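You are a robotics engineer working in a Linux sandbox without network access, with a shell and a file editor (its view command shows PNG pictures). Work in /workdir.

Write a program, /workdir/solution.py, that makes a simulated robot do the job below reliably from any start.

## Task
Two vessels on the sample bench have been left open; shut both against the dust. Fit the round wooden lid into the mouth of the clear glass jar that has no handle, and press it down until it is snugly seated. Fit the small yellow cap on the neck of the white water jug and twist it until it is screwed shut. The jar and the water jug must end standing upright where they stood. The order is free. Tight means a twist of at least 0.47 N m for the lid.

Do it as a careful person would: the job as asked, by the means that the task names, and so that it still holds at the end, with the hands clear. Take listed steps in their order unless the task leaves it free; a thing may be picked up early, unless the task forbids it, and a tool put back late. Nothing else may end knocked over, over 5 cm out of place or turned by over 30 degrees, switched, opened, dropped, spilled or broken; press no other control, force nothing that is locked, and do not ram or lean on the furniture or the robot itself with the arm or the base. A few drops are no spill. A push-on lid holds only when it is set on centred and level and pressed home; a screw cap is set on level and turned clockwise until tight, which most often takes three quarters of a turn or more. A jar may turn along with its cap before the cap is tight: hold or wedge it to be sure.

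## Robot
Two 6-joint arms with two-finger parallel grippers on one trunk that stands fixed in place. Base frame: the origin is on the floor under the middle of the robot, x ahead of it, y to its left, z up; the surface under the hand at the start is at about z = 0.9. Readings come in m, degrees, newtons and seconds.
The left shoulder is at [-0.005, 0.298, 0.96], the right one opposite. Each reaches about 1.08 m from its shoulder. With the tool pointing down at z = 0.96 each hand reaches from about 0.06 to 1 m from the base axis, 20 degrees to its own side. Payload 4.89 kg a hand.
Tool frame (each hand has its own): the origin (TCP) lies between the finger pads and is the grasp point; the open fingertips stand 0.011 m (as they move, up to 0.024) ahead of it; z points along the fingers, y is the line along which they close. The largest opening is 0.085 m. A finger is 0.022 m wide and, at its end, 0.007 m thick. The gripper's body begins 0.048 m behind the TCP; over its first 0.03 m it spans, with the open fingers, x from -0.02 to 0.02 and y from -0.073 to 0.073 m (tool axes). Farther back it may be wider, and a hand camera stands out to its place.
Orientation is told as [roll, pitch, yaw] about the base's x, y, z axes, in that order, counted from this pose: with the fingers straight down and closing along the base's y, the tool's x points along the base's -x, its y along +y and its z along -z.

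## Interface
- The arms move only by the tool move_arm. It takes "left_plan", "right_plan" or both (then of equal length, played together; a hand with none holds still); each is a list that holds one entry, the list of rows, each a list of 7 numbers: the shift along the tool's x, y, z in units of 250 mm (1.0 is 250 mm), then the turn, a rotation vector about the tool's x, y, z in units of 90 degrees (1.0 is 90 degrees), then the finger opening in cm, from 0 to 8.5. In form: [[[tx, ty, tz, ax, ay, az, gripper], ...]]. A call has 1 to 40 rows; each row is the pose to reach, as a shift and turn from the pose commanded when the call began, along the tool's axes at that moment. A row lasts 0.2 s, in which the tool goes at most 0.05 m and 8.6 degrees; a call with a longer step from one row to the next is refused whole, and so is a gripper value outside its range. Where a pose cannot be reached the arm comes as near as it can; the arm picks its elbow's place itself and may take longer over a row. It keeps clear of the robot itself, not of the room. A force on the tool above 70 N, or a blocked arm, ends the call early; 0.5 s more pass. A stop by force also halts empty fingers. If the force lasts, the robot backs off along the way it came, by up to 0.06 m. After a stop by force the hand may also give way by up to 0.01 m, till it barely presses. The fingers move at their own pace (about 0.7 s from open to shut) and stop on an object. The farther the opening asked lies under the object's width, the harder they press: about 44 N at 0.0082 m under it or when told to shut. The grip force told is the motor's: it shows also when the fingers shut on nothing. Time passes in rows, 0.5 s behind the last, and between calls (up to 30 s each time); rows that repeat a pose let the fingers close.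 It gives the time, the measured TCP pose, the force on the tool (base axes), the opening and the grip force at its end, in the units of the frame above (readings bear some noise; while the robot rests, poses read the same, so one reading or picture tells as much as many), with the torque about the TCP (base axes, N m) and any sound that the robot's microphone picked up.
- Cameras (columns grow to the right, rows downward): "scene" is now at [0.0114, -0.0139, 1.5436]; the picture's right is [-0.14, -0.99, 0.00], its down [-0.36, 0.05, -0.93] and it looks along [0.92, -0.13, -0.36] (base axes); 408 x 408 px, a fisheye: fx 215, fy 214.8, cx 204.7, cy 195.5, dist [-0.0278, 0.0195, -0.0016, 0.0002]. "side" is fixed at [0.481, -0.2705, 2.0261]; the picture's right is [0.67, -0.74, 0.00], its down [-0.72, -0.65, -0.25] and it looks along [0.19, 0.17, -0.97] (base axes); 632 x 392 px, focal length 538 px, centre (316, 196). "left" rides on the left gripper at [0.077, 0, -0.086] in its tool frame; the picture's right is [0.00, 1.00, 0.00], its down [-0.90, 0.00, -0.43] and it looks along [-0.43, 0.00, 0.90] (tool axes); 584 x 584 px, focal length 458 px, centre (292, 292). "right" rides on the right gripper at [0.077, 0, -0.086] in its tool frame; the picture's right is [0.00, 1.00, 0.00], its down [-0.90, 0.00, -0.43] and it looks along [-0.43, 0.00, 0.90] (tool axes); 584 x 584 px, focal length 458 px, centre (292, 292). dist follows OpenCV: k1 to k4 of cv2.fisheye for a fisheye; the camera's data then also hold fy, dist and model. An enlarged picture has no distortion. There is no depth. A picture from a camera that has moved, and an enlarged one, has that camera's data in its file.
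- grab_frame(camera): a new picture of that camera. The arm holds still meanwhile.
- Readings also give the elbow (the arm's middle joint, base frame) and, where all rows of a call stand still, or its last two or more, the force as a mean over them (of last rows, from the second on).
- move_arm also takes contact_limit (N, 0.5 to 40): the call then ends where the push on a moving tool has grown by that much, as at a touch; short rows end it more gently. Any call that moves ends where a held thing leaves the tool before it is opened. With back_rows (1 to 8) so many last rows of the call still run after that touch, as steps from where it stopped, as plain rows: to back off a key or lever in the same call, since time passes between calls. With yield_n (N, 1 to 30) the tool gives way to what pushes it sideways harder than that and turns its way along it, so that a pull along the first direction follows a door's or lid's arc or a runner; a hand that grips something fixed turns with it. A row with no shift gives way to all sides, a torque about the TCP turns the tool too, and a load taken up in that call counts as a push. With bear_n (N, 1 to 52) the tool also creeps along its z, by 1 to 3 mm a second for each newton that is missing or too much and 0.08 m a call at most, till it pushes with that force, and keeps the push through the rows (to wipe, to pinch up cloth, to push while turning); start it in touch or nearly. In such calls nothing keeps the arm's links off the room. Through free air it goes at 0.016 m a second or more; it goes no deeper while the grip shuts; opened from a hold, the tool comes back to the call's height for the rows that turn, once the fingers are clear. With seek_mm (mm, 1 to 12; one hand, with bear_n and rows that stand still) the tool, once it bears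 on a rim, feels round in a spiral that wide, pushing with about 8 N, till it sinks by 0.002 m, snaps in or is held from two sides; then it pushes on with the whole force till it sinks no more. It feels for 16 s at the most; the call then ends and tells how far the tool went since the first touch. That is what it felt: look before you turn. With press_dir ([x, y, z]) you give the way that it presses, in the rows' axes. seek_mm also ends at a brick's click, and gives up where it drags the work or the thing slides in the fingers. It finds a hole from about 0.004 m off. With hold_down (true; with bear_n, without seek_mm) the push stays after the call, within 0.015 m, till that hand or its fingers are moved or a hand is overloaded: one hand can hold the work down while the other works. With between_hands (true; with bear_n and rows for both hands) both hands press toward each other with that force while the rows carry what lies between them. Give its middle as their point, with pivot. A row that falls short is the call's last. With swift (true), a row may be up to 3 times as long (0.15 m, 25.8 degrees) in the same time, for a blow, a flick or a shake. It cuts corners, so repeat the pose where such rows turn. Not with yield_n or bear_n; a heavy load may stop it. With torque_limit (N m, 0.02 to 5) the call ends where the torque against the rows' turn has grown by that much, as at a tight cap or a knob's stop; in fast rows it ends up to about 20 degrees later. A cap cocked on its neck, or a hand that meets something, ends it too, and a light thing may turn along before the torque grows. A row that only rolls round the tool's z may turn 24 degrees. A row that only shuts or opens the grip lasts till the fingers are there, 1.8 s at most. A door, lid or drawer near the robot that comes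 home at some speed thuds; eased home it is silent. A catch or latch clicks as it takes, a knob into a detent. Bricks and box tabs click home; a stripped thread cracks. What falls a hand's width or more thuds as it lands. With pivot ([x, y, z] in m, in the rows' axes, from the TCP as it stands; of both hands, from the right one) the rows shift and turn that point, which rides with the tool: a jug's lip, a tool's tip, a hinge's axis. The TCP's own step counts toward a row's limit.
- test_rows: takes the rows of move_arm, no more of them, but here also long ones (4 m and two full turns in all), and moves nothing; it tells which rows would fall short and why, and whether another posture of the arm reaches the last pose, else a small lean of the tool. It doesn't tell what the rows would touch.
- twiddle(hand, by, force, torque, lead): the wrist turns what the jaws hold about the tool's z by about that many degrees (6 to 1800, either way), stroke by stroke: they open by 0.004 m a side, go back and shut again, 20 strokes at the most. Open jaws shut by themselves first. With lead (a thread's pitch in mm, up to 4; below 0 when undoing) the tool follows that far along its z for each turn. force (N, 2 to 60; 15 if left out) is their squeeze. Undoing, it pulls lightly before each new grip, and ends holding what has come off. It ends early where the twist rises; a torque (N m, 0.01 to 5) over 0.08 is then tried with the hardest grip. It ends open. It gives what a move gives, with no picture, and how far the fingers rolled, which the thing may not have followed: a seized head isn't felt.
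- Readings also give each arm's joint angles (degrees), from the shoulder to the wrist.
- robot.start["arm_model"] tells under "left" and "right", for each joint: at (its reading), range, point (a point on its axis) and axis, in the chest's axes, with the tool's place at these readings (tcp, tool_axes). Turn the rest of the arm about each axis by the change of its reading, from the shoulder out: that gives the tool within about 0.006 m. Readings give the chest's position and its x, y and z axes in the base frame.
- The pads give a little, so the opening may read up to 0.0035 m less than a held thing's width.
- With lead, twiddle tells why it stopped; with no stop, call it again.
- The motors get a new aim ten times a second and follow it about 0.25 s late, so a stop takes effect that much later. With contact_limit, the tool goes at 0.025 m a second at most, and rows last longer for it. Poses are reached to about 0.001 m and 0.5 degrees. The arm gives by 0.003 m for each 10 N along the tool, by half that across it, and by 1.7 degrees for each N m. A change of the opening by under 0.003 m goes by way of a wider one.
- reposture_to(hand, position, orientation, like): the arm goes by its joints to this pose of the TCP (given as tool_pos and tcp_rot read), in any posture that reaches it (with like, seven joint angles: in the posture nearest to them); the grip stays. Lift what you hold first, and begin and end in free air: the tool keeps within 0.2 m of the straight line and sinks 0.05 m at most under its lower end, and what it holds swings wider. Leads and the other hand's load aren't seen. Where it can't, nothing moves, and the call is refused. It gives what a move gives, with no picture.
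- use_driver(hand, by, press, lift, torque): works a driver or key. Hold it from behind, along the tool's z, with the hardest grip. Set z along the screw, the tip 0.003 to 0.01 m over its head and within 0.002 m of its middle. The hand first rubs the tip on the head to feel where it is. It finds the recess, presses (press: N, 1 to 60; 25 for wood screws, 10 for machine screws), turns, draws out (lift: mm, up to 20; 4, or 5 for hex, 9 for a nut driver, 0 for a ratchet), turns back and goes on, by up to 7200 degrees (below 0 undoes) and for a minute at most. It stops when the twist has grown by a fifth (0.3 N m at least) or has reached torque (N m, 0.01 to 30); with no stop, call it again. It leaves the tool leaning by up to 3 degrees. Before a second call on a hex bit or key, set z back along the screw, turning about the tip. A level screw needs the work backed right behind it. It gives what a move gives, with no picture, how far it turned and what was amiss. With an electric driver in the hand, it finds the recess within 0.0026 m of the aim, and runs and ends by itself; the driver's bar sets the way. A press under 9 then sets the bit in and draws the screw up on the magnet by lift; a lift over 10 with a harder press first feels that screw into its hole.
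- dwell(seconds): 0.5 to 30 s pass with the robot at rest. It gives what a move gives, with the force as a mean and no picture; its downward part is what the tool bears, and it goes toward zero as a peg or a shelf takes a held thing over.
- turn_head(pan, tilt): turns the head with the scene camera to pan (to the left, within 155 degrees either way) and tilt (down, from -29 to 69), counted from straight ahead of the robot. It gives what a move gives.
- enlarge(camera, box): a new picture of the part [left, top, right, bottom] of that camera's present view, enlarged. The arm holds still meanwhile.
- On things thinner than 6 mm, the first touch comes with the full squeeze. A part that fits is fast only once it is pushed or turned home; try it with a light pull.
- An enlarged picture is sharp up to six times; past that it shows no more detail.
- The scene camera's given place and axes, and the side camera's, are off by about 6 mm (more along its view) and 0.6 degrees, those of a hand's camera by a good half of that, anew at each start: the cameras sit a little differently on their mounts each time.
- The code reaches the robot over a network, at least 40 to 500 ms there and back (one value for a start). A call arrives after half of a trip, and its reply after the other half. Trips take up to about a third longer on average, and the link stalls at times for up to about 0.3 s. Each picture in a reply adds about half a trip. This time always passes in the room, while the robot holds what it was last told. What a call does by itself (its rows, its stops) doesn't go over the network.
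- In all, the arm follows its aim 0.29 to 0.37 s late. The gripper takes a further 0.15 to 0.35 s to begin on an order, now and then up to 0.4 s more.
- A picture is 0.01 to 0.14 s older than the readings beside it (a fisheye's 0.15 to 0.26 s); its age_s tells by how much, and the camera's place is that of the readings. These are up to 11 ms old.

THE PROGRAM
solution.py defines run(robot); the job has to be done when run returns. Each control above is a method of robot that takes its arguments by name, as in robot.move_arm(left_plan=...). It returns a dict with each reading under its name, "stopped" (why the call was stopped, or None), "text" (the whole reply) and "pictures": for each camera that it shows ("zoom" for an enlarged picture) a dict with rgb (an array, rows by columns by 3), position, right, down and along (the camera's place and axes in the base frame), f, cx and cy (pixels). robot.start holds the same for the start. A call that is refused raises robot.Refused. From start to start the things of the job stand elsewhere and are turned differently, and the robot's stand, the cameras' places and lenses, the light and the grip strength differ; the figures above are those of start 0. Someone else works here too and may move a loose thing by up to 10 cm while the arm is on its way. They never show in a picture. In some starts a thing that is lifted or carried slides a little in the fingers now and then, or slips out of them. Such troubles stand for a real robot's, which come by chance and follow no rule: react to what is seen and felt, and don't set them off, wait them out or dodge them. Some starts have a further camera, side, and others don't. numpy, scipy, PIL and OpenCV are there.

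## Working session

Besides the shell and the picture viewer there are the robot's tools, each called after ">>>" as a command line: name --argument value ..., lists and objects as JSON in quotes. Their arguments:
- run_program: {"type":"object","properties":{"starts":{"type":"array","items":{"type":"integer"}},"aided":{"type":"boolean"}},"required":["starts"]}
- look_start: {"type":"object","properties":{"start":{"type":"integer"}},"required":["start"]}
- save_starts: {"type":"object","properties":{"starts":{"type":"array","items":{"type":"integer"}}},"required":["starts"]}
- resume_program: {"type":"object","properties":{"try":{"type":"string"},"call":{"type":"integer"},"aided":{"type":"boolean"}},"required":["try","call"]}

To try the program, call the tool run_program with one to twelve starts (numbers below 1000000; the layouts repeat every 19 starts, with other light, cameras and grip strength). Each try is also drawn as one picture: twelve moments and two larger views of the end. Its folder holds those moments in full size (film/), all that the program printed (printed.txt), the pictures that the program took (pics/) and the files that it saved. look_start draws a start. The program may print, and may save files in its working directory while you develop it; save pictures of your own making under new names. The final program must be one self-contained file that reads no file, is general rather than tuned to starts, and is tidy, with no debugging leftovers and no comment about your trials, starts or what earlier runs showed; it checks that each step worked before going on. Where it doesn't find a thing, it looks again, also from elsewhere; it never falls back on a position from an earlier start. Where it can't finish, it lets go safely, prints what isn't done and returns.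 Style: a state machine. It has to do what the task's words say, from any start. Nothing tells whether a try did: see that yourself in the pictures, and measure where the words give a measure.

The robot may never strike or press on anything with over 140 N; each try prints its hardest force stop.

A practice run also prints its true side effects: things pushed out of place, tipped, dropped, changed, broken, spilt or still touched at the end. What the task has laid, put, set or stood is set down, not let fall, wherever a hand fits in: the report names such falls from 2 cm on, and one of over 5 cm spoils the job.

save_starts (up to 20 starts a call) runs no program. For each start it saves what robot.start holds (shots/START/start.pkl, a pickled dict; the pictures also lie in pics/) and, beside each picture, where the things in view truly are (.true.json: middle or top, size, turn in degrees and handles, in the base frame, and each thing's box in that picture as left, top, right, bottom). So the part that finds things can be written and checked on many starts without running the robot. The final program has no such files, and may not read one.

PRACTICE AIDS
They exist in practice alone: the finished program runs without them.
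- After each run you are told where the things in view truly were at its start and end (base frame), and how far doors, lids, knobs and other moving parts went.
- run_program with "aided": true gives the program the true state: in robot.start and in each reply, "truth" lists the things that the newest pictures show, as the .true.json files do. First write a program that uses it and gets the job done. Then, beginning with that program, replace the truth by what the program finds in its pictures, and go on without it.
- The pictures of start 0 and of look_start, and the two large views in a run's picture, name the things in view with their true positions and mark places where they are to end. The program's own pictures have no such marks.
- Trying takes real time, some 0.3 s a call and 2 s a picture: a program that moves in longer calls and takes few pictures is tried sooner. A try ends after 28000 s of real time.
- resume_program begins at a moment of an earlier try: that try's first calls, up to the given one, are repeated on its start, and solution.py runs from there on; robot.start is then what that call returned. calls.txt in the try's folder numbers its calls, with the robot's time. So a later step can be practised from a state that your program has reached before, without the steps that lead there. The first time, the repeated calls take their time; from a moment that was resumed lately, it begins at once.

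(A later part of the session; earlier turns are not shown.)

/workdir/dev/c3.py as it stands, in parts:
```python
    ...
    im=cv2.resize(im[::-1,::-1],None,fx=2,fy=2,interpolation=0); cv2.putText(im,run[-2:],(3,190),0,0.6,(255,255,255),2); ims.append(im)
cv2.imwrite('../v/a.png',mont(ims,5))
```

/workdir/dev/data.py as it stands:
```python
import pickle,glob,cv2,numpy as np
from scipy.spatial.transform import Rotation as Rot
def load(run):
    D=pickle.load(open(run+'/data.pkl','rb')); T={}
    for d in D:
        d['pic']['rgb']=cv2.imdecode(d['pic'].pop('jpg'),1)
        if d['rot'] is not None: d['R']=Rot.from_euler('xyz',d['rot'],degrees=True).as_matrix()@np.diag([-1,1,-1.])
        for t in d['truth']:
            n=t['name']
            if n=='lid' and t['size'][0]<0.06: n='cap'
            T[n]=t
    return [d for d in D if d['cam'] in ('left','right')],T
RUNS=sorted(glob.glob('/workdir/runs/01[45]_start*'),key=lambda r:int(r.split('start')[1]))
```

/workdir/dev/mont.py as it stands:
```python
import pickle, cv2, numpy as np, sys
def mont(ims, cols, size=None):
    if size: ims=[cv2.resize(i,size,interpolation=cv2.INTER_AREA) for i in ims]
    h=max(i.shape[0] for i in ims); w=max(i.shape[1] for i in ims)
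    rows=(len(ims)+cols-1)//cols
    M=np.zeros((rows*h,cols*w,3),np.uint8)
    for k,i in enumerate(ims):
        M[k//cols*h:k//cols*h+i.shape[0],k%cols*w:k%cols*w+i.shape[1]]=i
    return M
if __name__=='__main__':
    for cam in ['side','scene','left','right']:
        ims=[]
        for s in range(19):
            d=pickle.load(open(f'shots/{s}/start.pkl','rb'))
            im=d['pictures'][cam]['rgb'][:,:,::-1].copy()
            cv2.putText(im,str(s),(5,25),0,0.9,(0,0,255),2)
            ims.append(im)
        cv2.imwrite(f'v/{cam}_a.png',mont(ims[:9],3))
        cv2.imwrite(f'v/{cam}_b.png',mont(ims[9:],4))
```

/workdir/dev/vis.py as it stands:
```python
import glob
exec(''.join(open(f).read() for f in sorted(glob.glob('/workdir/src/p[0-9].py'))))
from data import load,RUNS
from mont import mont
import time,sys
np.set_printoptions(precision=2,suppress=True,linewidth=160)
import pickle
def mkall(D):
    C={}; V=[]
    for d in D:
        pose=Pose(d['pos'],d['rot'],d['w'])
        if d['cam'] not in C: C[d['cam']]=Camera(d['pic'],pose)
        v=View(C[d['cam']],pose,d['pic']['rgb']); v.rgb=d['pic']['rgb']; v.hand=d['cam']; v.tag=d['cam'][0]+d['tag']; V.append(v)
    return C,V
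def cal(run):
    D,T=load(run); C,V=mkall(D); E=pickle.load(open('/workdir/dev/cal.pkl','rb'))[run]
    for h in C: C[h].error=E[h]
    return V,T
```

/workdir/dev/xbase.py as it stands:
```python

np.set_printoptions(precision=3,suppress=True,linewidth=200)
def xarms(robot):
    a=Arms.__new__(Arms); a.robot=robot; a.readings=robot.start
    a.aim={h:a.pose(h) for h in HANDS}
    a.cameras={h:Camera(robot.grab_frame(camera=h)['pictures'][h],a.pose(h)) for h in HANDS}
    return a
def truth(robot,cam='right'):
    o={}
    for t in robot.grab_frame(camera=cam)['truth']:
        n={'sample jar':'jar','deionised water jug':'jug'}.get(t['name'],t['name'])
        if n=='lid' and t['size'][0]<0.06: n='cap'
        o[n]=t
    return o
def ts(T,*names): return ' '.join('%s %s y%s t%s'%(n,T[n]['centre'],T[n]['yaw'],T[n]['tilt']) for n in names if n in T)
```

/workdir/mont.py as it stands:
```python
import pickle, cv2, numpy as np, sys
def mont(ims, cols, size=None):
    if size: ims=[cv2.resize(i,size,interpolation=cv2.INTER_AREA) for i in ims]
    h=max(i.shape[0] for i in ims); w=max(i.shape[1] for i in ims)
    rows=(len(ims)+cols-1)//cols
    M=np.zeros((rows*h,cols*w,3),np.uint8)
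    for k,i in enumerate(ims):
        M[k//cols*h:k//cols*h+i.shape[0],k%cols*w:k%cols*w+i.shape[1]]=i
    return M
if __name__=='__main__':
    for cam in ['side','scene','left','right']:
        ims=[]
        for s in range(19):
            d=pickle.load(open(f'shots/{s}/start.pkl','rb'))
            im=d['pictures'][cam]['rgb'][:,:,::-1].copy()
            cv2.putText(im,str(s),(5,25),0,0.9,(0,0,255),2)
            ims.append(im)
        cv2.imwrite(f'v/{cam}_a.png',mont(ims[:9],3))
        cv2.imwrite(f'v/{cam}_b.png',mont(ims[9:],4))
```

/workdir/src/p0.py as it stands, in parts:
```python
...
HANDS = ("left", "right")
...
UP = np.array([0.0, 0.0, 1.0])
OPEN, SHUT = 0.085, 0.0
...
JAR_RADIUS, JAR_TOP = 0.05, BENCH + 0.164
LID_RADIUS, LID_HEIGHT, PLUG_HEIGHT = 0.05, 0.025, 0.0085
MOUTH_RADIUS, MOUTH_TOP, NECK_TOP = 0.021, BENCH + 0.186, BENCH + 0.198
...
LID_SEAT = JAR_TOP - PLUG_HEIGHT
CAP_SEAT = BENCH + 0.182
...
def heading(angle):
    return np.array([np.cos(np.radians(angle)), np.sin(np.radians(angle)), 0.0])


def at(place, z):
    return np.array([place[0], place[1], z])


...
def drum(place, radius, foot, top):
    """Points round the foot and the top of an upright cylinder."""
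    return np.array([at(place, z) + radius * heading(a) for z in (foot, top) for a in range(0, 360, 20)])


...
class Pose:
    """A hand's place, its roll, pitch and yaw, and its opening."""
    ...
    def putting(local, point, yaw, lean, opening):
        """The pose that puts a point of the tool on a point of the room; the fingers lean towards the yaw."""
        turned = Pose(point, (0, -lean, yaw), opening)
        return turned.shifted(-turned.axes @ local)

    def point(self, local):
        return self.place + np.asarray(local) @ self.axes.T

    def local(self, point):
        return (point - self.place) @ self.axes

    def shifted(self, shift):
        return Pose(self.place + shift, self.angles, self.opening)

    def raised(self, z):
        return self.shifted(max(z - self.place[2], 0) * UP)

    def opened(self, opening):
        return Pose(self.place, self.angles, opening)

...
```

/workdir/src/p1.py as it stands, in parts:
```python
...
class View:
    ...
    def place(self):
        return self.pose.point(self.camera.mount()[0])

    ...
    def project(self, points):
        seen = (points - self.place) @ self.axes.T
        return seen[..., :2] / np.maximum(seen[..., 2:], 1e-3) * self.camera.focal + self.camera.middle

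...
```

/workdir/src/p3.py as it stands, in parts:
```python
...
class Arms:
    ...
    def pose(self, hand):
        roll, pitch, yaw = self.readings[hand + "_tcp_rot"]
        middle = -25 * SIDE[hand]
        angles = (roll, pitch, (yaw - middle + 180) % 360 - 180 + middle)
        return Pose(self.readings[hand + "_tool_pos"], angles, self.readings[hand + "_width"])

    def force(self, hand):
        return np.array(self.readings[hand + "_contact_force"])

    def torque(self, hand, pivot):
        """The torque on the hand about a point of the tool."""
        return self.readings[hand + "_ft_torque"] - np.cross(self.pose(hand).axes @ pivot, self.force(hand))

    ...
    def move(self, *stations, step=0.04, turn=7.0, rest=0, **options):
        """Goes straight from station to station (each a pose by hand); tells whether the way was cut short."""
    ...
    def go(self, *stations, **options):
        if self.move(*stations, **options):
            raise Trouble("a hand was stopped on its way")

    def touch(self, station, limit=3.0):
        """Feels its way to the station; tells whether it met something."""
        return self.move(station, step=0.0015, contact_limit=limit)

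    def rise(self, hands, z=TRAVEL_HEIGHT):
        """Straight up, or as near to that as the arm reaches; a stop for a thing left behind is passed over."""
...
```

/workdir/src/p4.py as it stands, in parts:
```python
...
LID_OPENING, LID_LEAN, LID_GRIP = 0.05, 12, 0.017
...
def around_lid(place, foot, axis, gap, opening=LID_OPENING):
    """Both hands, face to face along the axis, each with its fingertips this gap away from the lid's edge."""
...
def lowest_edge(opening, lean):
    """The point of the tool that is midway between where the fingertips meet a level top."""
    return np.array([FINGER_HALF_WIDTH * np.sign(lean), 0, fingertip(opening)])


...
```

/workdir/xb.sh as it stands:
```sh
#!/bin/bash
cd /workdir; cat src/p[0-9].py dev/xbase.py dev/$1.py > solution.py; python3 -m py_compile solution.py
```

>>> resume_program --try "017_start2" --call 156 --aided true

```text
start 2: the program ran to its end; ended at 429 s after 101 calls; force stops 0; side effects: water can/cap is still touched; picture: runs/025_start2/film.png
truly, at the start (base frame, m): sample jar middle [0.533, 0.007, 0.982], turned 80.0 degrees; deionised water jug middle [0.821, -0.095, 0.999], turned -164.0 degrees; measuring jug middle [0.58, -0.308, 0.972], turned -70.0 degrees; lid middle [0.58, 0.21, 0.913], turned 90.0 degrees; lid middle [0.54, -0.15, 0.911], turned 90.0 degrees
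truly, at the end (base frame, m): sample jar middle [0.533, 0.007, 0.982], turned 80.0 degrees; deionised water jug middle [0.822, -0.098, 0.999], turned -164.0 degrees; lid middle [0.821, -0.099, 1.125], turned 165.0 degrees; ink pad middle [0.76, 0.052, 0.908], turned -90.0 degrees; lid middle [0.533, 0.007, 1.068], turned 94.0 degrees; spray bottle middle [0.98, 0.15, 1.035], turned -90.0 degrees; measuring jug middle [0.58, -0.308, 0.972], turned -70.0 degrees; rubber stamp middle [0.78, 0.192, 0.939], turned -90.0 degrees; sponge middle [0.54, 0.35, 0.916]; analyser plug middle [1.039, -0.39, 1.06], turned 90.0 degrees; analyser cord middle [0.917, -0.438, 0.944]
truly, parts that move: sample scale tare button slides from 0 (shut) to 2 (open) mm: -0 at the start, -0 to -0 on the way, -0 at the end; left sample bench drawer slides from 0 (shut) to 415 (open) mm: 0 at the start, 0 to 0 on the way, 0 at the end; right sample bench drawer slides from 0 (shut) to 415 (open) mm: 0 at the start, 0 to 0 on the way, 0 at the end; spray bottle trigger turns from 0 (shut) to 20 (open) degrees: -0 at the start, -0 to -0 on the way, -0 at the end
2, -0.099, 1.115] y165.0 t1 jug [0.821, -0.098, 0.999] y-164.0 t0 | after cap [0.82, -0.098, 1.109] y165.0 t1 jug [0.821, -0.098, 0.999] y-164.0 t0
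(0, 2) 0 -> True foot 1.0977 F [-0.1 -0.3  0.5] | before cap [0.82, -0.096, 1.116] y165.0 t1 jug [0.821, -0.098, 0.999] y-164.0 t0 | after cap [0.82, -0.096, 1.109] y165.0 t1 jug [0.821, -0.098, 0.999] y-164.0 t0
(0, -2) 0 -> True foot 1.0984 F [0.  0.1 1.2] | before cap [0.823, -0.1, 1.115] y165.0 t1 jug [0.821, -0.098, 0.999] y-164.0 t0 | after cap [0.822, -0.1, 1.109] y165.0 t1 jug [0.821, -0.098, 0.999] y-164.0 t0
(3, 0) 0 -> True foot 1.0978 F [-0.7 -0.6  0.6] | before cap [0.824, -0.097, 1.115] y165.0 t0 jug [0.821, -0.098, 0.999] y-164.0 t0 | after cap [0.824, -0.096, 1.109] y165.0 t0 jug [0.821, -0.098, 0.999] y-164.0 t0
(0, -3) 0 -> True foot 1.0984 F [-0.2 -1.1  1.5] | before cap [0.823, -0.101, 1.115] y165.0 t1 jug [0.821, -0.098, 0.999] y-164.0 t0 | after cap [0.823, -0.101, 1.109] y165.0 t1 jug [0.821, -0.098, 0.999] y-164.0 t0
(-4, 0) 0 -> True foot 1.0983 F [-0.3 -0.6  0.1] | before cap [0.818, -0.1, 1.115] y165.0 t1 jug [0.821, -0.098, 0.999] y-164.0 t0 | after cap [0.818, -0.1, 1.109] y165.0 t1 jug [0.821, -0.098, 0.999] y-164.0 t0
(0, 4) 0 -> True foot 1.0978 F [-0.3  0.7  0.5] | before cap [0.819, -0.095, 1.114] y165.0 t0 jug [0.821, -0.098, 0.999] y-164.0 t0 | after cap [0.819, -0.095, 1.109] y165.0 t1 jug [0.821, -0.098, 0.999] y-164.0 t0
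(5.5, 0) 0 -> True foot 1.0979 F [ 0.5 -1.  -0.4] | before cap [0.827, -0.095, 1.115] y165.0 t1 jug [0.821, -0.098, 0.999] y-164.0 t0 | after cap [0.826, -0.095, 1.109] y165.0 t1 jug [0.821, -0.098, 0.999] y-164.0 t0
(0, 0) 4 -> True foot 1.0835 F [-0.5 -0.3  1.5] | before cap [0.822, -0.097, 1.115] y165.0 t4 jug [0.821, -0.098, 0.999] y-164.0 t0 | after cap [0.822, -0.098, 1.095] y165.0 t4 jug [0.822, -0.098, 0.999] y-164.0 t0
(0, 0) -4 -> True foot 1.0836 F [0.9 0.4 1.8] | before cap [0.821, -0.099, 1.115] y165.0 t4 jug [0.822, -0.098, 0.999] y-164.0 t0 | after cap [0.822, -0.098, 1.095] y165.0 t4 jug [0.822, -0.098, 0.999] y-164.0 t0
(0, 0) 8 -> True foot 1.0845 F [-0.1 -0.4  0.8] | before cap [0.824, -0.097, 1.115] y165.0 t8 jug [0.822, -0.098, 0.999] y-164.0 t0 | after cap [0.823, -0.097, 1.096] y165.0 t8 jug [0.822, -0.098, 0.999] y-164.0 t0
(0, 0) -8 -> True foot 1.0843 F [0.6 0.6 1.3] | before cap [0.82, -0.098, 1.115] y165.0 t8 jug [0.822, -0.098, 0.999] y-164.0 t0 | after cap [0.821, -0.098, 1.095] y165.0 t7 jug [0.822, -0.098, 0.999] y-164.0 t0
```

```bash
cd /workdir; head -c 1100 runs/025_start2/printed.txt
```

```text
cap [0.823, -0.098, 1.13] y-147.0 t1 jug [0.821, -0.095, 0.999] y-164.0 t0
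piv [ 0.006 -0.     0.03 ]
(0, 0) 0 -> True foot 1.0824 F [ 0.1  0.4 -0.3] | before cap [0.822, -0.095, 1.115] y165.0 t1 jug [0.821, -0.095, 0.999] y-164.0 t0 | after cap [0.821, -0.095, 1.094] y165.0 t0 jug [0.821, -0.095, 0.999] y-164.0 t0
(2, 0) 0 -> True foot 1.0982 F [ 0.  -0.6  0.8] | before cap [0.822, -0.097, 1.115] y165.0 t1 jug [0.821, -0.098, 0.999] y-164.0 t0 | after cap [0.823, -0.097, 1.109] y165.0 t1 jug [0.821, -0.098, 0.999] y-164.0 t0
(-2, 0) 0 -> True foot 1.0978 F [-0.4  0.7  1.4] | before cap [0.82, -0.099, 1.115] y165.0 t1 jug [0.821, -0.098, 0.999] y-164.0 t0 | after cap [0.82, -0.098, 1.109] y165.0 t1 jug [0.821, -0.098, 0.999] y-164.0 t0
(0, 2) 0 -> True foot 1.0977 F [-0.1 -0.3  0.5] | before cap [0.82, -0.096, 1.116] y165.0 t1 jug [0.821, -0.098, 0.999] y-164.0 t0 | after cap [0.82, -0.096, 1.109] y165.0 t1 jug [0.821, -0.098, 0.999] y-164.0 t0
(0, -2) 0 -> True foot 1.0984 F [0.  0.1 1.2] | before cap [0.823, -0.1, 1.115] y165.0 t1 jug [0.821, -0.098, 0.999] y-164.0 t0 | after cap [
```

```bash
cd /workdir; cat > dev/x6.py <<'E'
def tilted(p,pivot,rv):
    R=Rotation.from_rotvec(rv,degrees=True).as_matrix()@(p.axes*[-1,1,-1])
    an=Rotation.from_matrix(R).as_euler('xyz',degrees=True); q=Pose(p.place,an,p.opening)
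    return q.shifted(p.point(pivot)-q.point(pivot))
def sh(T): return 'cap %s t%s jug %s y%s t%s'%(T['cap']['centre'],T['cap']['tilt'],T['jug']['centre'][:2],T['jug']['yaw'],T['jug']['tilt'])
def run(robot):
    a=xarms(robot); a.aim['right']=a.aim['right'].opened(0)
    T=truth(robot)
    piv=a.pose('right').local(np.array(T['cap']['centre'])-0.011*UP)*[1,0,1]
    def trial(off,yaw=30,limit=4):
        T=truth(robot); c=np.array(T['jug']['centre'][:2]); h=heading(yaw); l=heading(yaw+90)
        p=lambda z:{'right':Pose.putting(piv,at(c,z)+off[0]*h/1000+off[1]*l/1000,yaw,20,0)}
        a.go(p(NECK_TOP+0.012)); a.go(p(NECK_TOP+0.004),rest=2)
        t=a.touch(p(CAP_SEAT-0.008),3); z0=a.pose('right').point(piv)[2]; t0=a.readings['clock']
        d=-UP@a.aim['right'].axes
        a.readings=robot.move_arm(right_plan=[[[0]*7]*3],bear_n=8,seek_mm=6,press_dir=[float(x) for x in d])
        a.aim['right']=a.pose('right').opened(0)
        ex=[l[:200] for l in a.readings['text'].split('\n') if not l.startswith(('clock','left','right','chest','head'))]
        print(off,'%.4f -> %.4f'%(z0,a.pose('right').point(piv)[2]),'%.0fs'%(a.readings['clock']-t0),a.force('right'),sh(truth(robot)),ex)
        a.move({'right':a.aim['right'].raised(a.aim['right'].place[2]+0.03)},step=0.006)
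    for off in ((2.5,0),(0,-3),(-4,0),(0,4),(-2,-2)): trial(off)
E
./xb.sh x6
```

```text
(no output)
```

>>> resume_program --try "017_start2" --call 156 --aided true

```text
start 2: the program ran to its end; ended at 387 s after 38 calls; force stops 0; side effects: water can/cap is still touched; picture: runs/026_start2/film.png
truly, at the start (base frame, m): sample jar middle [0.533, 0.007, 0.982], turned 80.0 degrees; deionised water jug middle [0.821, -0.095, 0.999], turned -164.0 degrees; measuring jug middle [0.58, -0.308, 0.972], turned -70.0 degrees; lid middle [0.58, 0.21, 0.913], turned 90.0 degrees; lid middle [0.54, -0.15, 0.911], turned 90.0 degrees
truly, at the end (base frame, m): sample jar middle [0.533, 0.007, 0.982], turned 80.0 degrees; deionised water jug middle [0.821, -0.098, 0.999], turned -164.0 degrees; lid middle [0.821, -0.098, 1.123], turned 165.0 degrees; ink pad middle [0.76, 0.052, 0.908], turned -90.0 degrees; lid middle [0.533, 0.007, 1.068], turned 94.0 degrees; spray bottle trigger middle [0.98, 0.187, 1.125], turned to -0.0 degrees (shut 0.0, open 20.0); spray bottle middle [0.98, 0.15, 1.035], turned -90.0 degrees; measuring jug middle [0.58, -0.308, 0.972], turned -70.0 degrees; rubber stamp middle [0.78, 0.192, 0.939], turned -90.0 degrees; sponge middle [0.54, 0.35, 0.916]; analyser plug middle [1.039, -0.39, 1.06], turned 90.0 degrees; analyser cord middle [0.917, -0.438, 0.944]
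truly, parts that move: spray bottle trigger turns from 0 (shut) to 20 (open) degrees: -0 at the start, -0 to -0 on the way, -0 at the end
(2.5, 0) 1.0981 -> 1.0823 6s [-0.9  0.3  1.2] cap [0.821, -0.096, 1.093] t0 jug [0.821, -0.096] y-164.0 t0 ['the right tool went since the first touch: [-0.0017, -0.0018, -0.0154]', 'stopped in row 3 (right hand): it sank and bears again, or is held from two sides; the commanded pose is now the measured one']
(0, -3) 1.0980 -> 1.0824 5s [ 0.6 -0.7  0.3] cap [0.821, -0.096, 1.093] t0 jug [0.821, -0.096] y-164.0 t0 ['the right tool went since the first touch: [-0.0011, 0.0024, -0.0156]', 'stopped in row 3 (right hand): it sank and bears again, or is held from two sides; the commanded pose is now the measured one']
(-4, 0) 1.0981 -> 1.0824 7s [-0.3  1.1  0.1] cap [0.821, -0.097, 1.093] t0 jug [0.821, -0.097] y-164.0 t0 ['the right tool went since the first touch: [0.0035, 0.0008, -0.0154]', 'stopped in row 3 (right hand): it sank and bears again, or is held from two sides; the commanded pose is now the measured one']
(0, 4) 1.0977 -> 1.0821 7s [ 0.7 -0.4  0.7] cap [0.821, -0.098, 1.093] t0 jug [0.821, -0.098] y-164.0 t0 ['the right tool went since the first touch: [0.0017, -0.0033, -0.0154]', 'stopped in row 3 (right hand): it sank and bears again, or is held from two sides; the commanded pose is now the measured one']
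(-2, -2) 1.0981 -> 1.0825 5s [ 0.  -0.1  0.7] cap [0.821, -0.098, 1.093] t0 jug [0.821, -0.098] y-164.0 t0 ['the right tool went since the first touch: [0.0015, 0.002, -0.0155]', 'stopped in row 3 (right hand): it sank and bears again, or is held from two sides; the commanded pose is now the measured one']
```

```bash
cd /workdir; grep -h "spot\|^== [a-z_]*_\(cap\|lid\)" runs/017_start2/log.txt runs/017_start0/log.txt | grep -v "reach_for\|run_cap\|set_cap\|carry" | sed 's/   spot//' | tr '\n' ' ' | cut -c1-3500; echo; awk '/== carry_lid/{f=1} /== seat_lid/{f=0} f' runs/017_start0/log.txt | cut -c1-190 | sed 's/jug \[[^]]*\] y[-0-9.]* t[0-9]*//; s/cap \[[^]]*\] y[-0-9.]* t[0-9]*//' | head -24
```

```text
 lid moved 0.6 err [-0.2  0.1] == grasp_lid #18  lid moved 0.1 err [-0.4  0.1] == grasp_lid #41  lid moved 0.4 err [-0.8 -0.4] == grasp_lid #64  lid moved 0.3 err [-0.5 -0.2] == grasp_lid #87  lid moved 0.5 err [ 0.  -0.3] == grasp_lid #110  lid moved 1.1 err [ 0.8 -1.1] == hover_lid #118  jar moved 1.4 err [1.  0.5]  jar moved 0.2 err [0.9 0.2] == seat_lid #124 == check_lid #128 == press_lid #130  jar moved 1.7 err [-0.4  1.3]  cap moved 0.3 err [-0.2 -0.6] == grasp_cap #144  cap moved 1.9 err [-1.6  0.7] == hover_cap #151  jug moved 0.1 err [-0.1 -0.6]  jug moved 0.7 err [-0.8 -0.7]  jug moved 1.3 err [ 0.2 -1.5] == tighten_cap #177  jug moved 1.4 err [-1.4 -1. ]  lid moved 0.9 err [ 0. -1.] == grasp_lid #18  lid moved 0.1 err [-0.1 -1. ] == hover_lid #26  jar moved 0.7 err [ 1.  -0.2]  jar moved 90.9 err [ 0.9 -0.5] == hover_lid #33  jar moved 1.8 err [2.4 0.4]  jar moved 0.5 err [1.9 0.3] == seat_lid #39 == check_lid #43 == press_lid #45  jar moved 1.6 err [0.4 1. ]  cap moved 0.3 err [-0.2 -0.9] == grasp_cap #59  cap moved 0.7 err [-0.8 -1.3] == hover_cap #66  cap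 moved 0.2 err [-0.3 -0.9] == grasp_cap #88  cap moved 1.2 err [ 0.8 -0.9] == hover_cap #95  jug moved 0.6 err [ 0.1 -1.3]  jug moved 0.6 err [-0.5 -1.3]  jug moved 1.2 err [ 0.7 -1.2]  cap moved 1.5 err [ 1.7 -1. ] == grasp_cap #130  cap moved 0.3 err [ 1.8 -0.9] == hover_cap #137  jug moved 0.9 err [-0.7 -1.1]  jug moved 0.1 err [-0.7 -1. ]  jug moved 1.5 err [ 0.7 -1. ]  cap moved 0.9 err [-0.1 -1.1] == grasp_cap #172  cap moved 1.6 err [ 1.6 -1. ] == hover_cap #179  jug moved 0.2 err [ 0.1 -0.9]  jug moved 0.8 err [-0.7 -1.1]  jug moved 1.6 err [ 0.9 -0.7]  cap moved 0.5 err [ 0.1 -0.4] == grasp_cap #214  cap moved 1.5 err [ 1.6 -0.4] == hover_cap #221  jug moved 0.6 err [ 0.  -1.1]  jug moved 0.8 err [-0.7 -1. ]  jug moved 1.8 err [ 1.  -0.7] 

== carry_lid #25
  #26 t59 L [0.6341, 0.1709, 1.1415] [0.2, -11.5, -170.2] F[9.1, 2.8, -0.1] T[0.01, -0.21, -0.05] w0.0507 g2.0 R [0.5225, 0.1506, 1.1418] [0.0, -11.6, 10.2] F[-9.8, -1.7, 0.3] T[-0.04, 0.15,
== hover_lid #26
  #27 t64 L [0.6549, 0.022, 1.1406] [0.1, -11.5, -170.2] F[9.9, 0.9, -1.4] T[0.03, -0.17, -0.1] w0.0507 g2.3 R [0.5431, 0.0023, 1.1427] [-0.1, -11.5, 10.1] F[-9.9, -2.7, -0.3] T[-0.05, 0.14,
  #28 look left jar [0.599, 0.01, 0.982] y109.0 t0  lid [0.599, 0.012, 1.118] y88.0 t1 
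  #29 look right jar [0.599, 0.01, 0.982] y109.0 t0  lid [0.599, 0.012, 1.118] y88.0 t1 
   search shade 0.900 [0.6    0.0093] 0.76
   spot jar moved 0.7 err [ 1.  -0.2]
  #30 t66 L [0.6548, 0.0219, 1.1125] [0.2, -11.6, -170.2] F[8.7, 1.6, -0.6] T[0.02, -0.14, -0.09] w0.0507 g1.8 R [0.5431, 0.0021, 1.1144] [0.0, -11.6, 10.1] F[-7.1, -2.5, -0.1] T[0.0, 0.11, 
  #31 look left jar [0.542, 0.081, 0.982] y108.0 t0  lid [0.599, 0.012, 1.09] y88.0 t1 
  #32 look right jar [0.542, 0.081, 0.982] y108.0 t0  lid [0.599, 0.012, 1.09] y88.0 t1 
   search shade 0.900 [0.5413 0.08  ] 0.71
   spot jar moved 90.9 err [ 0.9 -0.5]
  #33 t68 L [0.654, 0.0227, 1.1417] [0.2, -11.5, -170.0] F[9.6, 0.7, -1.2] T[0.04, -0.16, 0.06] w0.0507 g1.8 R [0.5421, 0.002, 1.1432] [0.0, -11.6, 10.3] F[-9.5, 0.0, -0.9] T[-0.04, 0.14, 0.
== hover_lid #33
  #34 t72 L [0.5977, 0.0926, 1.1411] [0.2, -11.5, -170.2] F[10.9, 2.0, -0.2] T[-0.04, -0.12, -0.02] w0.0507 g2.2 R [0.4857, 0.0727, 1.1435] [0.0, -11.5, 10.0] F[-11.1, -1.1, 0.4] T[-0.04, 0.
  #35 look left jar [0.542, 0.081, 0.982] y108.0 t0  lid [0.541, 0.083, 1.118] y88.0 t1 
  #36 look right jar [0.542, 0.081, 0.982] y108.0 t0  lid [0.541, 0.083, 1.119] y88.0 t1 
   search shade 0.900 [0.547 0.082] 0.76
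   spot jar moved 1.8 err [2.4 0.4]
  #37 t74 L [0.5986, 0.0931, 1.1127] [0.2, -11.4, -170.0] F[12.4, 0.5, 0.6] T[0.04, -0.22, 0.06] w0.0507 g2.0 R [0.4872, 0.0725, 1.1145] [0.0, -11.5, 10.2] F[-11.2, -1.3, 0.6] T[-0.02, 0.15,
  #38 look left jar [0.542, 0.081, 0.982] y108.0 t0  lid [0.543, 0.083, 1.09] y89.0 t1 
  #39 look right jar [0.542, 0.081, 0.982] y108.0 t0  lid [0.543, 0.083, 1.09] y89.0 t1 
   search shade 0.900 [0.546  0.0807] 0.78
```

```bash
cd /workdir; sed -n 186,207p runs/017_start2/log.txt | cut -c1-260 | grep -v look; cat > dev/x7.py <<'E'
def sh(T): return 'lid %s t%s jar %s t%s'%(T['lid']['centre'],T['lid']['tilt'],T['jar']['centre'][:2],T['jar']['tilt'])
def run(robot):
    a=xarms(robot); axis=10
    for h in HANDS: a.aim[h]=a.pose(h).shifted(-a.force(h)*a.GIVE).opened(LID_OPENING)
    T=truth(robot); mid=(a.pose('left').place+a.pose('right').place)/2; own=np.array(T['lid']['centre'][:2])-mid[:2]; print('own',own)
    def trial(off):
        T=truth(robot); c=np.array(T['jar']['centre'][:2])+np.array(off)/1000-own
        p=lambda z:around_lid(c,z,axis,-0.0035)
        a.go(p(JAR_TOP+0.005),step=0.004,rest=2); T0=truth(robot)
        a.touch(p(LID_SEAT-0.004),4)
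        print(off,'%.1f'%(1000*np.mean([a.pose(h).place[2]-p(LID_SEAT)[h].place[2] for h in HANDS])),sh(T0),'|',sh(truth(robot)),a.force('left'),a.force('right'))
        a.move(p(JAR_TOP+0.005),step=0.004)
    for off in ((0,0),(2,0),(0,-2),(-3,0),(0,3),(4,0),(0,-4),(-5.5,0)): trial(off)
E
./xb.sh x7
```

```text
== carry_lid #117
  #118 t250 L [0.6362, 0.2201, 1.1415] [-0.2, -11.5, -170.3] F[9.7, 1.5, -0.1] T[0.04, -0.21, -0.03] w0.0509 g1.0 R [0.5245, 0.2006, 1.1411] [0.2, -11.6, 10.1] F[-9.9, -1.8, 0.3] T[-0.03, 0.18, 0.13] w0.0511 g1.5 
== hover_lid #118
  #119 t256 L [0.5883, 0.0188, 1.1412] [-0.1, -11.6, -170.2] F[9.3, 0.3, 0.1] T[0.03, -0.15, -0.01] w0.0516 g2.1 R [0.4763, -0.001, 1.1406] [0.2, -11.7, 10.1] F[-10.0, 0.2, 0.0] T[-0.04, 0.14, 0.11] w0.0511 g2.2 
   search shade 0.900 [0.5343 0.008 ] 0.82
   spot jar moved 1.4 err [1.  0.5]
  #122 t258 L [0.5899, 0.0181, 1.1118] [-0.1, -11.6, -170.1] F[10.4, -0.4, 0.2] T[-0.02, -0.13, 0.01] w0.0516 g2.3 R [0.4782, -0.0016, 1.1119] [0.2, -11.7, 10.2] F[-10.6, -0.1, 0.1] T[0.01, 0.17, 0.16] w0.0511 g2.5 
   search shade 0.900 [0.5343 0.008 ] 0.77
   spot jar moved 0.2 err [0.9 0.2]
== seat_lid #124
  #125 t260 L [0.5901, 0.0177, 1.1048] [-0.1, -11.6, -170.3] F[11.0, 2.5, -0.8] T[0.02, -0.19, -0.08] w0.0516 g1.9 R [0.4782, -0.0014, 1.1054] [0.2, -11.7, 10.0] F[-10.3, -1.2, -0.5] T[-0.02, 0.18, 0.08] w0.0511 g1.5 
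  #126 t263 L [0.5901, 0.0174, 1.0912] [-0.1, -11.4, -170.2] F[2.7, -0.3, 0.2] T[-0.02, -0.05, 0.02] w0.0506 g0.8 R [0.4777, -0.0023, 1.091] [0.2, -11.5, 10.1] F[-2.2, -1.0, -0.1] T[0.0, 0.03, 0.05] w0.0504 g0.8 ['stopped in row 12 (right hand): the force on t
  #127 t265 L [0.5901, 0.0174, 1.0912] [-0.1, -11.5, -170.2] F[-0.1, 0.0, -0.1] T[0.03, -0.01, -0.01] w0.085 g0.0 R [0.4777, -0.0022, 1.091] [0.2, -11.5, 10.1] F[-0.8, 0.4, -0.2] T[-0.02, 0.01, -0.01] w0.0852 g0.1 
  #128 t267 L [0.5905, 0.0173, 1.1694] [-0.1, -11.4, -170.2] F[0.4, -0.3, -0.1] T[-0.02, 0.01, 0.02] w0.085 g0.0 R [0.4779, -0.0022, 1.1689] [0.2, -11.6, 10.1] F[-0.3, -0.2, -1.0] T[0.01, 0.03, -0.03] w0.0852 g0.2 
== check_lid #128
   search lid_colour 1.064 [0.5343 0.0077] 0.80
```

>>> resume_program --try "017_start2" --call 122 --aided true

```text
start 2: the program ran to its end; ended at 303 s after 51 calls; force stops 0; side effects: jar/cap is still touched; picture: runs/027_start2/film.png
truly, at the start (base frame, m): sample jar middle [0.533, 0.007, 0.982], turned 80.0 degrees; deionised water jug middle [0.821, -0.095, 0.999], turned -164.0 degrees; measuring jug middle [0.58, -0.308, 0.972], turned -70.0 degrees; lid middle [0.58, 0.21, 0.913], turned 90.0 degrees; lid middle [0.54, -0.15, 0.911], turned 90.0 degrees
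truly, at the end (base frame, m): sample jar middle [0.534, 0.007, 0.982], turned 80.0 degrees; deionised water jug middle [0.821, -0.095, 0.999], turned -164.0 degrees; lid middle [0.529, 0.007, 1.086], turned 89.0 degrees; lid middle [0.54, -0.15, 0.911], turned 90.0 degrees; ink pad middle [0.76, 0.052, 0.908], turned -90.0 degrees; rubber stamp middle [0.78, 0.192, 0.939], turned -90.0 degrees; measuring jug middle [0.58, -0.308, 0.972], turned -70.0 degrees; left sample bench drawer middle [0.628, 0.179, 0.778], slid to 0.0 (shut 0.0, open 0.415); sponge middle [0.54, 0.35, 0.916]; sample scale tare button middle [0.716, 0.36, 0.964], slid to -0.0 (shut 0.0, open 0.002); spray bottle middle [0.98, 0.15, 1.035], turned -90.0 degrees
truly, parts that move: sample scale tare button slides from 0 (shut) to 2 (open) mm: -0 at the start, -0 to -0 on the way, -0 at the end; left sample bench drawer slides from 0 (shut) to 415 (open) mm: 0 at the start, 0 to 0 on the way, 0 at the end
own [ 0. -0.]
(0, 0) -0.4 lid [0.533, 0.008, 1.083] t0 jar [0.533, 0.007] t0 | lid [0.533, 0.007, 1.068] t0 jar [0.533, 0.007] t0 [ 6.7  1.4 -0.3] [-5.5 -0.3  0.6]
(2, 0) -0.6 lid [0.535, 0.008, 1.083] t0 jar [0.533, 0.007] t0 | lid [0.535, 0.008, 1.069] t0 jar [0.534, 0.007] t0 [ 4.8  1.  -0.6] [-6.7 -1.5  0. ]
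(0, -2) 7.6 lid [0.533, 0.005, 1.083] t1 jar [0.534, 0.007] t0 | lid [0.534, 0.005, 1.077] t1 jar [0.534, 0.007] t0 [ 3.9  0.9 -0.8] [-3.5 -1.2  0.1]
(-3, 0) 7.1 lid [0.532, 0.007, 1.082] t1 jar [0.534, 0.007] t0 | lid [0.532, 0.008, 1.077] t1 jar [0.534, 0.007] t0 [ 4.7  0.8 -0.7] [-4.1 -0.7  0.4]
(0, 3) 4.2 lid [0.534, 0.01, 1.083] t1 jar [0.534, 0.007] t0 | lid [0.534, 0.011, 1.075] t3 jar [0.534, 0.007] t0 [4.6 0.3 0.2] [-4.9 -0.5 -0.4]
(4, 0) 2.4 lid [0.539, 0.007, 1.084] t3 jar [0.534, 0.007] t0 | lid [0.539, 0.008, 1.077] t5 jar [0.534, 0.007] t0 [ 5.  -0.2 -0.2] [-4.3  0.9 -0.2]
(0, -4) 2.7 lid [0.534, 0.003, 1.088] t2 jar [0.534, 0.007] t0 | lid [0.534, 0.004, 1.078] t2 jar [0.534, 0.007] t0 [ 5.5  0.1 -0.1] [-5.9 -0.4  0.5]
(-5.5, 0) 4.2 lid [0.529, 0.007, 1.089] t3 jar [0.534, 0.007] t0 | lid [0.529, 0.007, 1.078] t2 jar [0.534, 0.007] t0 [2.6 1.  0.1] [-4.  -0.3 -1.3]
```

```bash
cd /workdir; cat > dev/x8.py <<'E'
def sh(T): return 'lid %s t%s jar %s t%s'%(T['lid']['centre'],T['lid']['tilt'],T['jar']['centre'][:2],T['jar']['tilt'])
def run(robot):
    a=xarms(robot); axis=10
    for h in HANDS: a.aim[h]=a.pose(h).shifted(-a.force(h)*a.GIVE).opened(LID_OPENING)
    def trial(off):
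        T=truth(robot); j=np.array(T['jar']['centre'][:2]); c=j+np.array(off)/1000
        p=lambda z:around_lid(c,z,axis,-0.0035)
        a.go(p(JAR_TOP+0.005),step=0.004,rest=2)
        a.touch(p(LID_SEAT-0.004),3)
        print(off,'%.1f'%(1000*np.mean([a.pose(h).place[2]-p(LID_SEAT)[h].place[2] for h in HANDS])),sh(truth(robot)))
        a.move({h:a.aim[h].opened(OPEN) for h in HANDS},rest=3); a.rise(HANDS,1.14); print('  released',sh(truth(robot)))
        back=dict(a.aim); a.go({'right':a.aim['right'].shifted(-0.12*heading(axis+45))})
        tips=lowest_edge(SHUT,0); top=LID_SEAT+LID_HEIGHT; pose=Pose.putting(tips,at(j,top),axis-180,0,SHUT)
        a.go({'left':pose.shifted(0.04*UP)},rest=3); a.go({'left':pose.shifted(0.014*UP)}); a.touch({'left':pose.shifted(-0.008*UP)})
        z0=a.pose('left').point(tips)[2]-top; t0=a.readings['clock']
        a.readings=robot.move_arm(left_plan=[[[0]*7]*3],bear_n=8,seek_mm=7); a.aim['left']=a.pose('left').opened(0)
        ex=[l[:160] for l in a.readings['text'].split('\n') if not l.startswith(('clock','left','right','chest','head'))]
        print('  %.1f -> %.1f'%(z0*1000,(a.pose('left').point(tips)[2]-top)*1000),'%.0fs'%(a.readings['clock']-t0),sh(truth(robot,'left')),ex)
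        a.rise(['left'],1.14); a.go({'left':back['left'].opened(LID_OPENING)}); a.go({'right':back['right'].opened(LID_OPENING)})
        T=truth(robot); c=np.array(T['lid']['centre'][:2]); z=T['lid']['centre'][2]-0.0125
        a.go(around_lid(c,z+0.04,axis,0.008)); a.go(around_lid(c,z,axis,0.008),step=0.01); a.go(around_lid(c,z,axis,-0.0035),step=0.003,rest=2)
        a.go(around_lid(c,JAR_TOP+0.01,axis,-0.0035),step=0.004,rest=2); print('  lifted',sh(truth(robot)))
    for off in ((0,-2.5),(-3,0),(0,4),(4,3)): trial(off)
E
./xb.sh x8
```

```text
(no output)
```

>>> resume_program --try "017_start2" --call 122 --aided true

```text
start 2: the program ran to its end; ended at 424 s after 90 calls; force stops 0; side effects: jar/cap is still touched; picture: runs/028_start2/film.png
truly, at the start (base frame, m): sample jar middle [0.533, 0.007, 0.982], turned 80.0 degrees; deionised water jug middle [0.821, -0.095, 0.999], turned -164.0 degrees; measuring jug middle [0.58, -0.308, 0.972], turned -70.0 degrees; lid middle [0.58, 0.21, 0.913], turned 90.0 degrees; lid middle [0.54, -0.15, 0.911], turned 90.0 degrees
truly, at the end (base frame, m): sample jar middle [0.535, 0.005, 0.982], turned 80.0 degrees; deionised water jug middle [0.821, -0.095, 0.999], turned -164.0 degrees; lid middle [0.539, 0.006, 1.087], turned 103.0 degrees; lid middle [0.54, -0.15, 0.911], turned 90.0 degrees; ink pad middle [0.76, 0.052, 0.908], turned -90.0 degrees; rubber stamp middle [0.78, 0.192, 0.939], turned -90.0 degrees; measuring jug middle [0.58, -0.308, 0.972], turned -70.0 degrees; left sample bench drawer middle [0.628, 0.179, 0.778], slid to 0.0 (shut 0.0, open 0.415); sponge middle [0.54, 0.35, 0.916]; sample scale tare button middle [0.716, 0.36, 0.964], slid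 to -0.0 (shut 0.0, open 0.002); spray bottle middle [0.98, 0.15, 1.035], turned -90.0 degrees
truly, parts that move: left sample bench drawer slides from 0 (shut) to 415 (open) mm: 0 at the start, 0 to 0 on the way, 0 at the end; sample scale tare button slides from 0 (shut) to 2 (open) mm: -0 at the start, -0 to -0 on the way, -0 at the end
(0, -2.5) 7.1 lid [0.533, 0.004, 1.076] t1 jar [0.533, 0.007] t0
  released lid [0.533, 0.007, 1.068] t0 jar [0.533, 0.007] t0
  -0.3 -> 0.1 17s lid [0.533, 0.003, 1.069] t1 jar [0.533, 0.005] t1 ['the left tool went since the first touch: [0.0004, -0.0043, 0.0008]']
  lifted lid [0.533, 0.006, 1.086] t1 jar [0.533, 0.007] t0
(-3, 0) 7.7 lid [0.53, 0.007, 1.076] t1 jar [0.533, 0.007] t0
  released lid [0.529, 0.009, 1.073] t11 jar [0.533, 0.007] t0
  5.8 -> 6.0 17s lid [0.53, 0.014, 1.074] t9 jar [0.534, 0.009] t1 ['the left tool went since the first touch: [0.0012, 0.005, 0.0005]']
  lifted lid [0.53, 0.008, 1.086] t10 jar [0.533, 0.007] t0
(0, 4) 6.7 lid [0.533, 0.01, 1.075] t9 jar [0.533, 0.007] t0
  released lid [0.534, 0.009, 1.072] t6 jar [0.533, 0.007] t0
  4.1 -> 0.2 17s lid [0.535, 0.003, 1.069] t1 jar [0.534, 0.005] t1 ['the left tool went since the first touch: [0.0001, -0.0033, -0.0033]', 'heard: snap']
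  lifted lid [0.535, 0.006, 1.087] t0 jar [0.534, 0.006] t0
(4, 3) 10.3 lid [0.539, 0.009, 1.079] t1 jar [0.534, 0.006] t0
  released lid [0.538, 0.008, 1.072] t10 jar [0.534, 0.006] t0
  4.9 -> 5.7 17s lid [0.539, 0.013, 1.073] t9 jar [0.535, 0.008] t2 ['the left tool went since the first touch: [0.001, 0.0052, 0.0009]']
  lifted lid [0.539, 0.006, 1.087] t11 jar [0.535, 0.005] t0
```

```bash
cd /workdir; cat > dev/x9.py <<'E'
def sh(T): return 'lid %s t%s jar %s t%s'%(T['lid']['centre'],T['lid']['tilt'],T['jar']['centre'][:2],T['jar']['tilt'])
def run(robot):
    a=xarms(robot); axis=10
    for h in HANDS: a.aim[h]=a.pose(h).shifted(-a.force(h)*a.GIVE).opened(LID_OPENING)
    def trial(off):
        T=truth(robot); j=np.array(T['jar']['centre'][:2]); c=j+np.array(off)/1000
        p=lambda z:around_lid(c,z,axis,-0.0055)
        z=JAR_TOP+0.003; a.go(p(z),step=0.004,rest=3); out=[]; print(off,'squeeze',a.force('left'),a.pose('left').opening,sh(truth(robot)))
        for k in range(30):
            z-=0.0015; a.go(p(z),rest=3)
            mid=(a.pose('left').place+a.pose('right').place)/2
            F=sum(a.force(h) for h in HANDS); M=sum(a.torque(h,a.pose(h).local(at(mid,z))) for h in HANDS)
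            if F[2]<3: out.append('%.1f'%F[2]); continue
            cop=np.cross(UP,M)[:2]/F[2]
            out.append('[z%.1f F%.1f cop%s]'%((z-LID_SEAT)*1000,F[2],(cop*1000).round()))
            if z<LID_SEAT+0.002: break
            z+=0.003; up=p(z); c=c-0.0015*cop/np.linalg.norm(cop); a.go(up,p(z))
        print('  ',*out,sh(truth(robot)))
        a.move(p(JAR_TOP+0.003),step=0.004)
    for off in ((0,0),(0,-2.5),(-3,0),(0,4),(4,3),(-3,-4)): trial(off)
E
./xb.sh x9
```

```text
(no output)
```

>>> resume_program --try "017_start2" --call 122 --aided true

```text
start 2: the program ran to its end; ended at 411 s after 125 calls; force stops 0; side effects: jar/cap is still touched; picture: runs/029_start2/film.png
truly, at the start (base frame, m): sample jar middle [0.533, 0.007, 0.982], turned 80.0 degrees; deionised water jug middle [0.821, -0.095, 0.999], turned -164.0 degrees; measuring jug middle [0.58, -0.308, 0.972], turned -70.0 degrees; lid middle [0.58, 0.21, 0.913], turned 90.0 degrees; lid middle [0.54, -0.15, 0.911], turned 90.0 degrees
truly, at the end (base frame, m): sample jar middle [0.534, 0.007, 0.982], turned 79.0 degrees; deionised water jug middle [0.821, -0.095, 0.999], turned -164.0 degrees; lid middle [0.534, 0.006, 1.08], turned 89.0 degrees; lid middle [0.54, -0.15, 0.911], turned 90.0 degrees; ink pad middle [0.76, 0.052, 0.908], turned -90.0 degrees; rubber stamp middle [0.78, 0.192, 0.939], turned -90.0 degrees; measuring jug middle [0.58, -0.308, 0.972], turned -70.0 degrees; left sample bench drawer middle [0.628, 0.179, 0.778], slid to 0.0 (shut 0.0, open 0.415); sponge middle [0.54, 0.35, 0.916]; sample scale tare button middle [0.716, 0.36, 0.964], slid to -0.0 (shut 0.0, open 0.002); spray bottle middle [0.98, 0.15, 1.035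], turned -90.0 degrees
truly, parts that move: left sample bench drawer slides from 0 (shut) to 415 (open) mm: 0 at the start, 0 to 0 on the way, 0 at the end; sample scale tare button slides from 0 (shut) to 2 (open) mm: -0 at the start, -0 to -0 on the way, -0 at the end
(0, 0) squeeze [11.6  3.8 -0.1] 0.0514 lid [0.534, 0.007, 1.081] t1 jar [0.533, 0.007] t0
   0.1 -0.5 -1.4 -0.7 -0.4 -1.7 -0.3 1.0 [z-2.0 F4.2 cop[-35.  11.]] lid [0.533, 0.007, 1.068] t0 jar [0.533, 0.007] t0
(0, -2.5) squeeze [13.7  3.2  0.4] 0.0514 lid [0.533, 0.005, 1.08] t1 jar [0.533, 0.007] t0
   -1.2 0.5 1.9 2.4 [z4.0 F3.6 cop[ 11. -48.]] 0.6 -0.9 -0.4 -0.7 1.5 [z-2.0 F3.9 cop[-29.   5.]] lid [0.533, 0.007, 1.069] t2 jar [0.533, 0.007] t0
(-3, 0) squeeze [15.9  3.   0.4] 0.0516 lid [0.53, 0.007, 1.081] t3 jar [0.533, 0.007] t0
   -1.0 -0.1 2.3 [z5.5 F5.7 cop[-29.  16.]] -0.3 -0.5 -1.8 -0.4 -1.0 2.6 [z-2.0 F3.7 cop[-10.  53.]] lid [0.531, 0.007, 1.069] t2 jar [0.532, 0.007] t0
(0, 4) squeeze [14.8  2.4 -0.4] 0.0516 lid [0.532, 0.011, 1.081] t3 jar [0.532, 0.006] t0
   -1.1 1.5 [z7.0 F6.3 cop[-20.  24.]] -0.4 [z7.0 F3.9 cop[-13.  30.]] -1.5 -0.9 0.1 0.0 -0.6 0.4 1.8 [z-2.0 F3.7 cop[ 3. 40.]] lid [0.534, 0.008, 1.068] t1 jar [0.534, 0.007] t0
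(4, 3) squeeze [14.3  2.6  0.6] 0.0516 lid [0.538, 0.01, 1.081] t2 jar [0.534, 0.007] t0
   -0.2 0.0 [z7.0 F3.9 cop[-10.  67.]] 0.1 2.0 [z5.5 F6.0 cop[ 7. 45.]] -0.3 [z5.5 F4.7 cop[12. 49.]] -0.9 2.6 [z4.0 F6.3 cop[ 27. -28.]] -1.0 [z4.0 F8.8 cop[ 23. -12.]] 2.0 [z4.0 F4.0 cop[37. 21.]] -1.0 -1.1 -0.6 -0.4 0.6 [z-2.0 F3.6 cop[-15.  17.]] lid [0.534, 0.007, 1.069] t1 jar [0.534, 0.007] t0
(-3, -4) squeeze [16.3  2.5  0.2] 0.0518 lid [0.531, 0.003, 1.081] t1 jar [0.534, 0.007] t0
   -0.2 0.3 2.1 [z5.5 F3.9 cop[-51. -13.]] 1.6 [z5.5 F5.3 cop[-32. -27.]] 0.2 [z5.5 F5.4 cop[ -2. -54.]] -0.1 -0.3 0.3 0.4 -1.2 1.9 [z-2.0 F5.4 cop[-21.  15.]] lid [0.534, 0.006, 1.068] t1 jar [0.534, 0.007] t0
```

```bash
cd /workdir/dev; cat > g1.py <<'E'
from vis import *
def runviews(run):
    D,T=load(run); C,V=mkall(D); E=pickle.load(open(run+'/cal.pkl','rb'))
    for h in C: C[h].error=E[h]
    for d,v in zip(D,V):
        v.state=d['state']; v.T={('cap' if t['name']=='lid' and t['size'][0]<0.06 else t['name']):t for t in d['truth']}
    return V
def cappts(view,foot,lean,shape):
    return view.pose.point(Pose.putting(foot,np.zeros(3),0,lean,SHUT).local(shape))
def fit(view,foot,lean,R=0.024,H=0.022,bev=0.001):
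    ring=lambda r,z:np.array([at((0,0),z)+r*heading(a) for a in range(0,360,6)])
    shape=np.vstack([ring(R,0),ring(R,H-bev),ring(R-bev,H)])
    near=cv2.fillConvexPoly(np.zeros(view.light.shape,np.uint8),cv2.convexHull(view.project(cappts(view,foot,lean,drum((0,0),R+0.009,-0.009,H+0.009))).astype(np.int32)),1)
    y=(view.warm-3*view.red>TH)&(view.red>-0.25)
    mask=cv2.morphologyEx(near*y,cv2.MORPH_OPEN,np.ones((7,7),np.uint8))
    edge=max(cv2.findContours(mask,cv2.RETR_EXTERNAL,cv2.CHAIN_APPROX_NONE)[0],key=cv2.contourArea)[:,0]
    ways=np.array([heading(a)[:2] for a in range(0,360,5)]).T
    ext=(edge@ways).max(axis=0)
    f=lambda p:(view.project(cappts(view,p[:3]/1000,p[3],shape))@ways).max(axis=0)-ext
    r=least_squares(f,np.append(foot*1000,lean),loss='cauchy')
    return r.x[:3]/1000,r.x[3],np.abs(r.fun),mask,view.project(cappts(view,r.x[:3]/1000,r.x[3],shape))
TH=0.6
if __name__=='__main__':
  ims=[]
  for run in ('../runs/017_start2','../runs/017_start0'):
    for v in runviews(run):
        if v.state!='hover_cap': continue
        c=np.array(v.T['cap']['centre']); 
        foot,lean,res,mask,pts=fit(v,np.array([0.006,0,0.029]),20)
        cen=cappts(v,foot,lean,np.array([[0,0,0.011]]))[0]
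        print(v.tag,'foot',foot*1000,'lean %.1f'%lean,'tilt true',v.T['cap']['tilt'],'centre err (tool)',(v.pose.local(cen)-v.pose.local(c))*1000,'res %.1f %.1f'%(np.median(res),res.max()))
        im=v.rgb[...,::-1].copy(); cs=cv2.findContours(mask,cv2.RETR_EXTERNAL,cv2.CHAIN_APPROX_NONE)[0]; cv2.drawContours(im,cs,-1,(255,0,0),1)
        for p in pts: im[int(round(p[1])),int(round(p[0]))]=(0,0,255)
        ims.append(np.hstack([im[250:500,160:420],cv2.cvtColor(np.uint8(np.clip((v.warm-3*v.red)*80+60,0,255)),cv2.COLOR_GRAY2BGR)[250:500,160:420]]))
  cv2.imwrite('../v/a.png',mont(ims[:12],3,None))
E
python3 g1.py
```

```text
r153 foot [-2.45 -0.28 35.56] lean 17.2 tilt true 0 centre err (tool) [-5.31 -0.73  8.3 ] res 0.9 12.2
r155 foot [-3.84 -0.25 49.58] lean 33.4 tilt true 0 centre err (tool) [-9.07 -0.1  24.36] res 1.0 8.0
r157 foot [-2.15 -0.75 34.79] lean 18.5 tilt true 0 centre err (tool) [-4.13 -0.1   8.48] res 0.8 35.7
r97 foot [-6.23  3.68 58.56] lean 42.5 tilt true 177 centre err (tool) [-13.87   3.99  34.95] res 3.5 32.8
r99 foot [-20.61  -4.03  84.5 ] lean 38.7 tilt true 177 centre err (tool) [-27.89  -4.15  61.99] res 4.9 31.7
r101 foot [-8.37 -2.09 31.71] lean 24.2 tilt true 172 centre err (tool) [-13.41  -1.62   9.52] res 4.0 30.0
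r139 foot [-14.15   2.01  87.39] lean 54.5 tilt true 176 centre err (tool) [-23.87   1.49  67.88] res 1.2 14.5
r141 foot [-21.44  -4.49  97.3 ] lean 51.4 tilt true 176 centre err (tool) [-31.36  -4.    76.87] res 2.3 11.5
r143 foot [-15.85  -2.8   38.51] lean 36.1 tilt true 176 centre err (tool) [-23.58  -2.43  14.96] res 3.4 17.3
r181 foot [-5.34 -1.7  73.8 ] lean 44.2 tilt true 178 centre err (tool) [-19.85  -1.25  51.27] res 1.1 14.9
r183 foot [-9.52 -3.65 83.12] lean 44.0 tilt true 179 centre err (tool) [-23.34  -3.16  60.86] res 2.5 21.7
r185 foot [-7.19 -3.45 37.19] lean 31.0 tilt true 172 centre err (tool) [-20.26  -3.07  13.43] res 2.8 16.2
r223 foot [-43.67 -14.58  78.3 ] lean 10.5 tilt true 177 centre err (tool) [-46.42 -14.92  53.17] res 2.6 19.8
r225 foot [-7.86  0.72 74.04] lean 54.7 tilt true 177 centre err (tool) [-17.94   1.07  53.92] res 2.5 18.8
r227 foot [-4.94 -2.19 30.23] lean 21.0 tilt true 172 centre err (tool) [-10.16  -2.01   6.8 ] res 3.8 37.9
```

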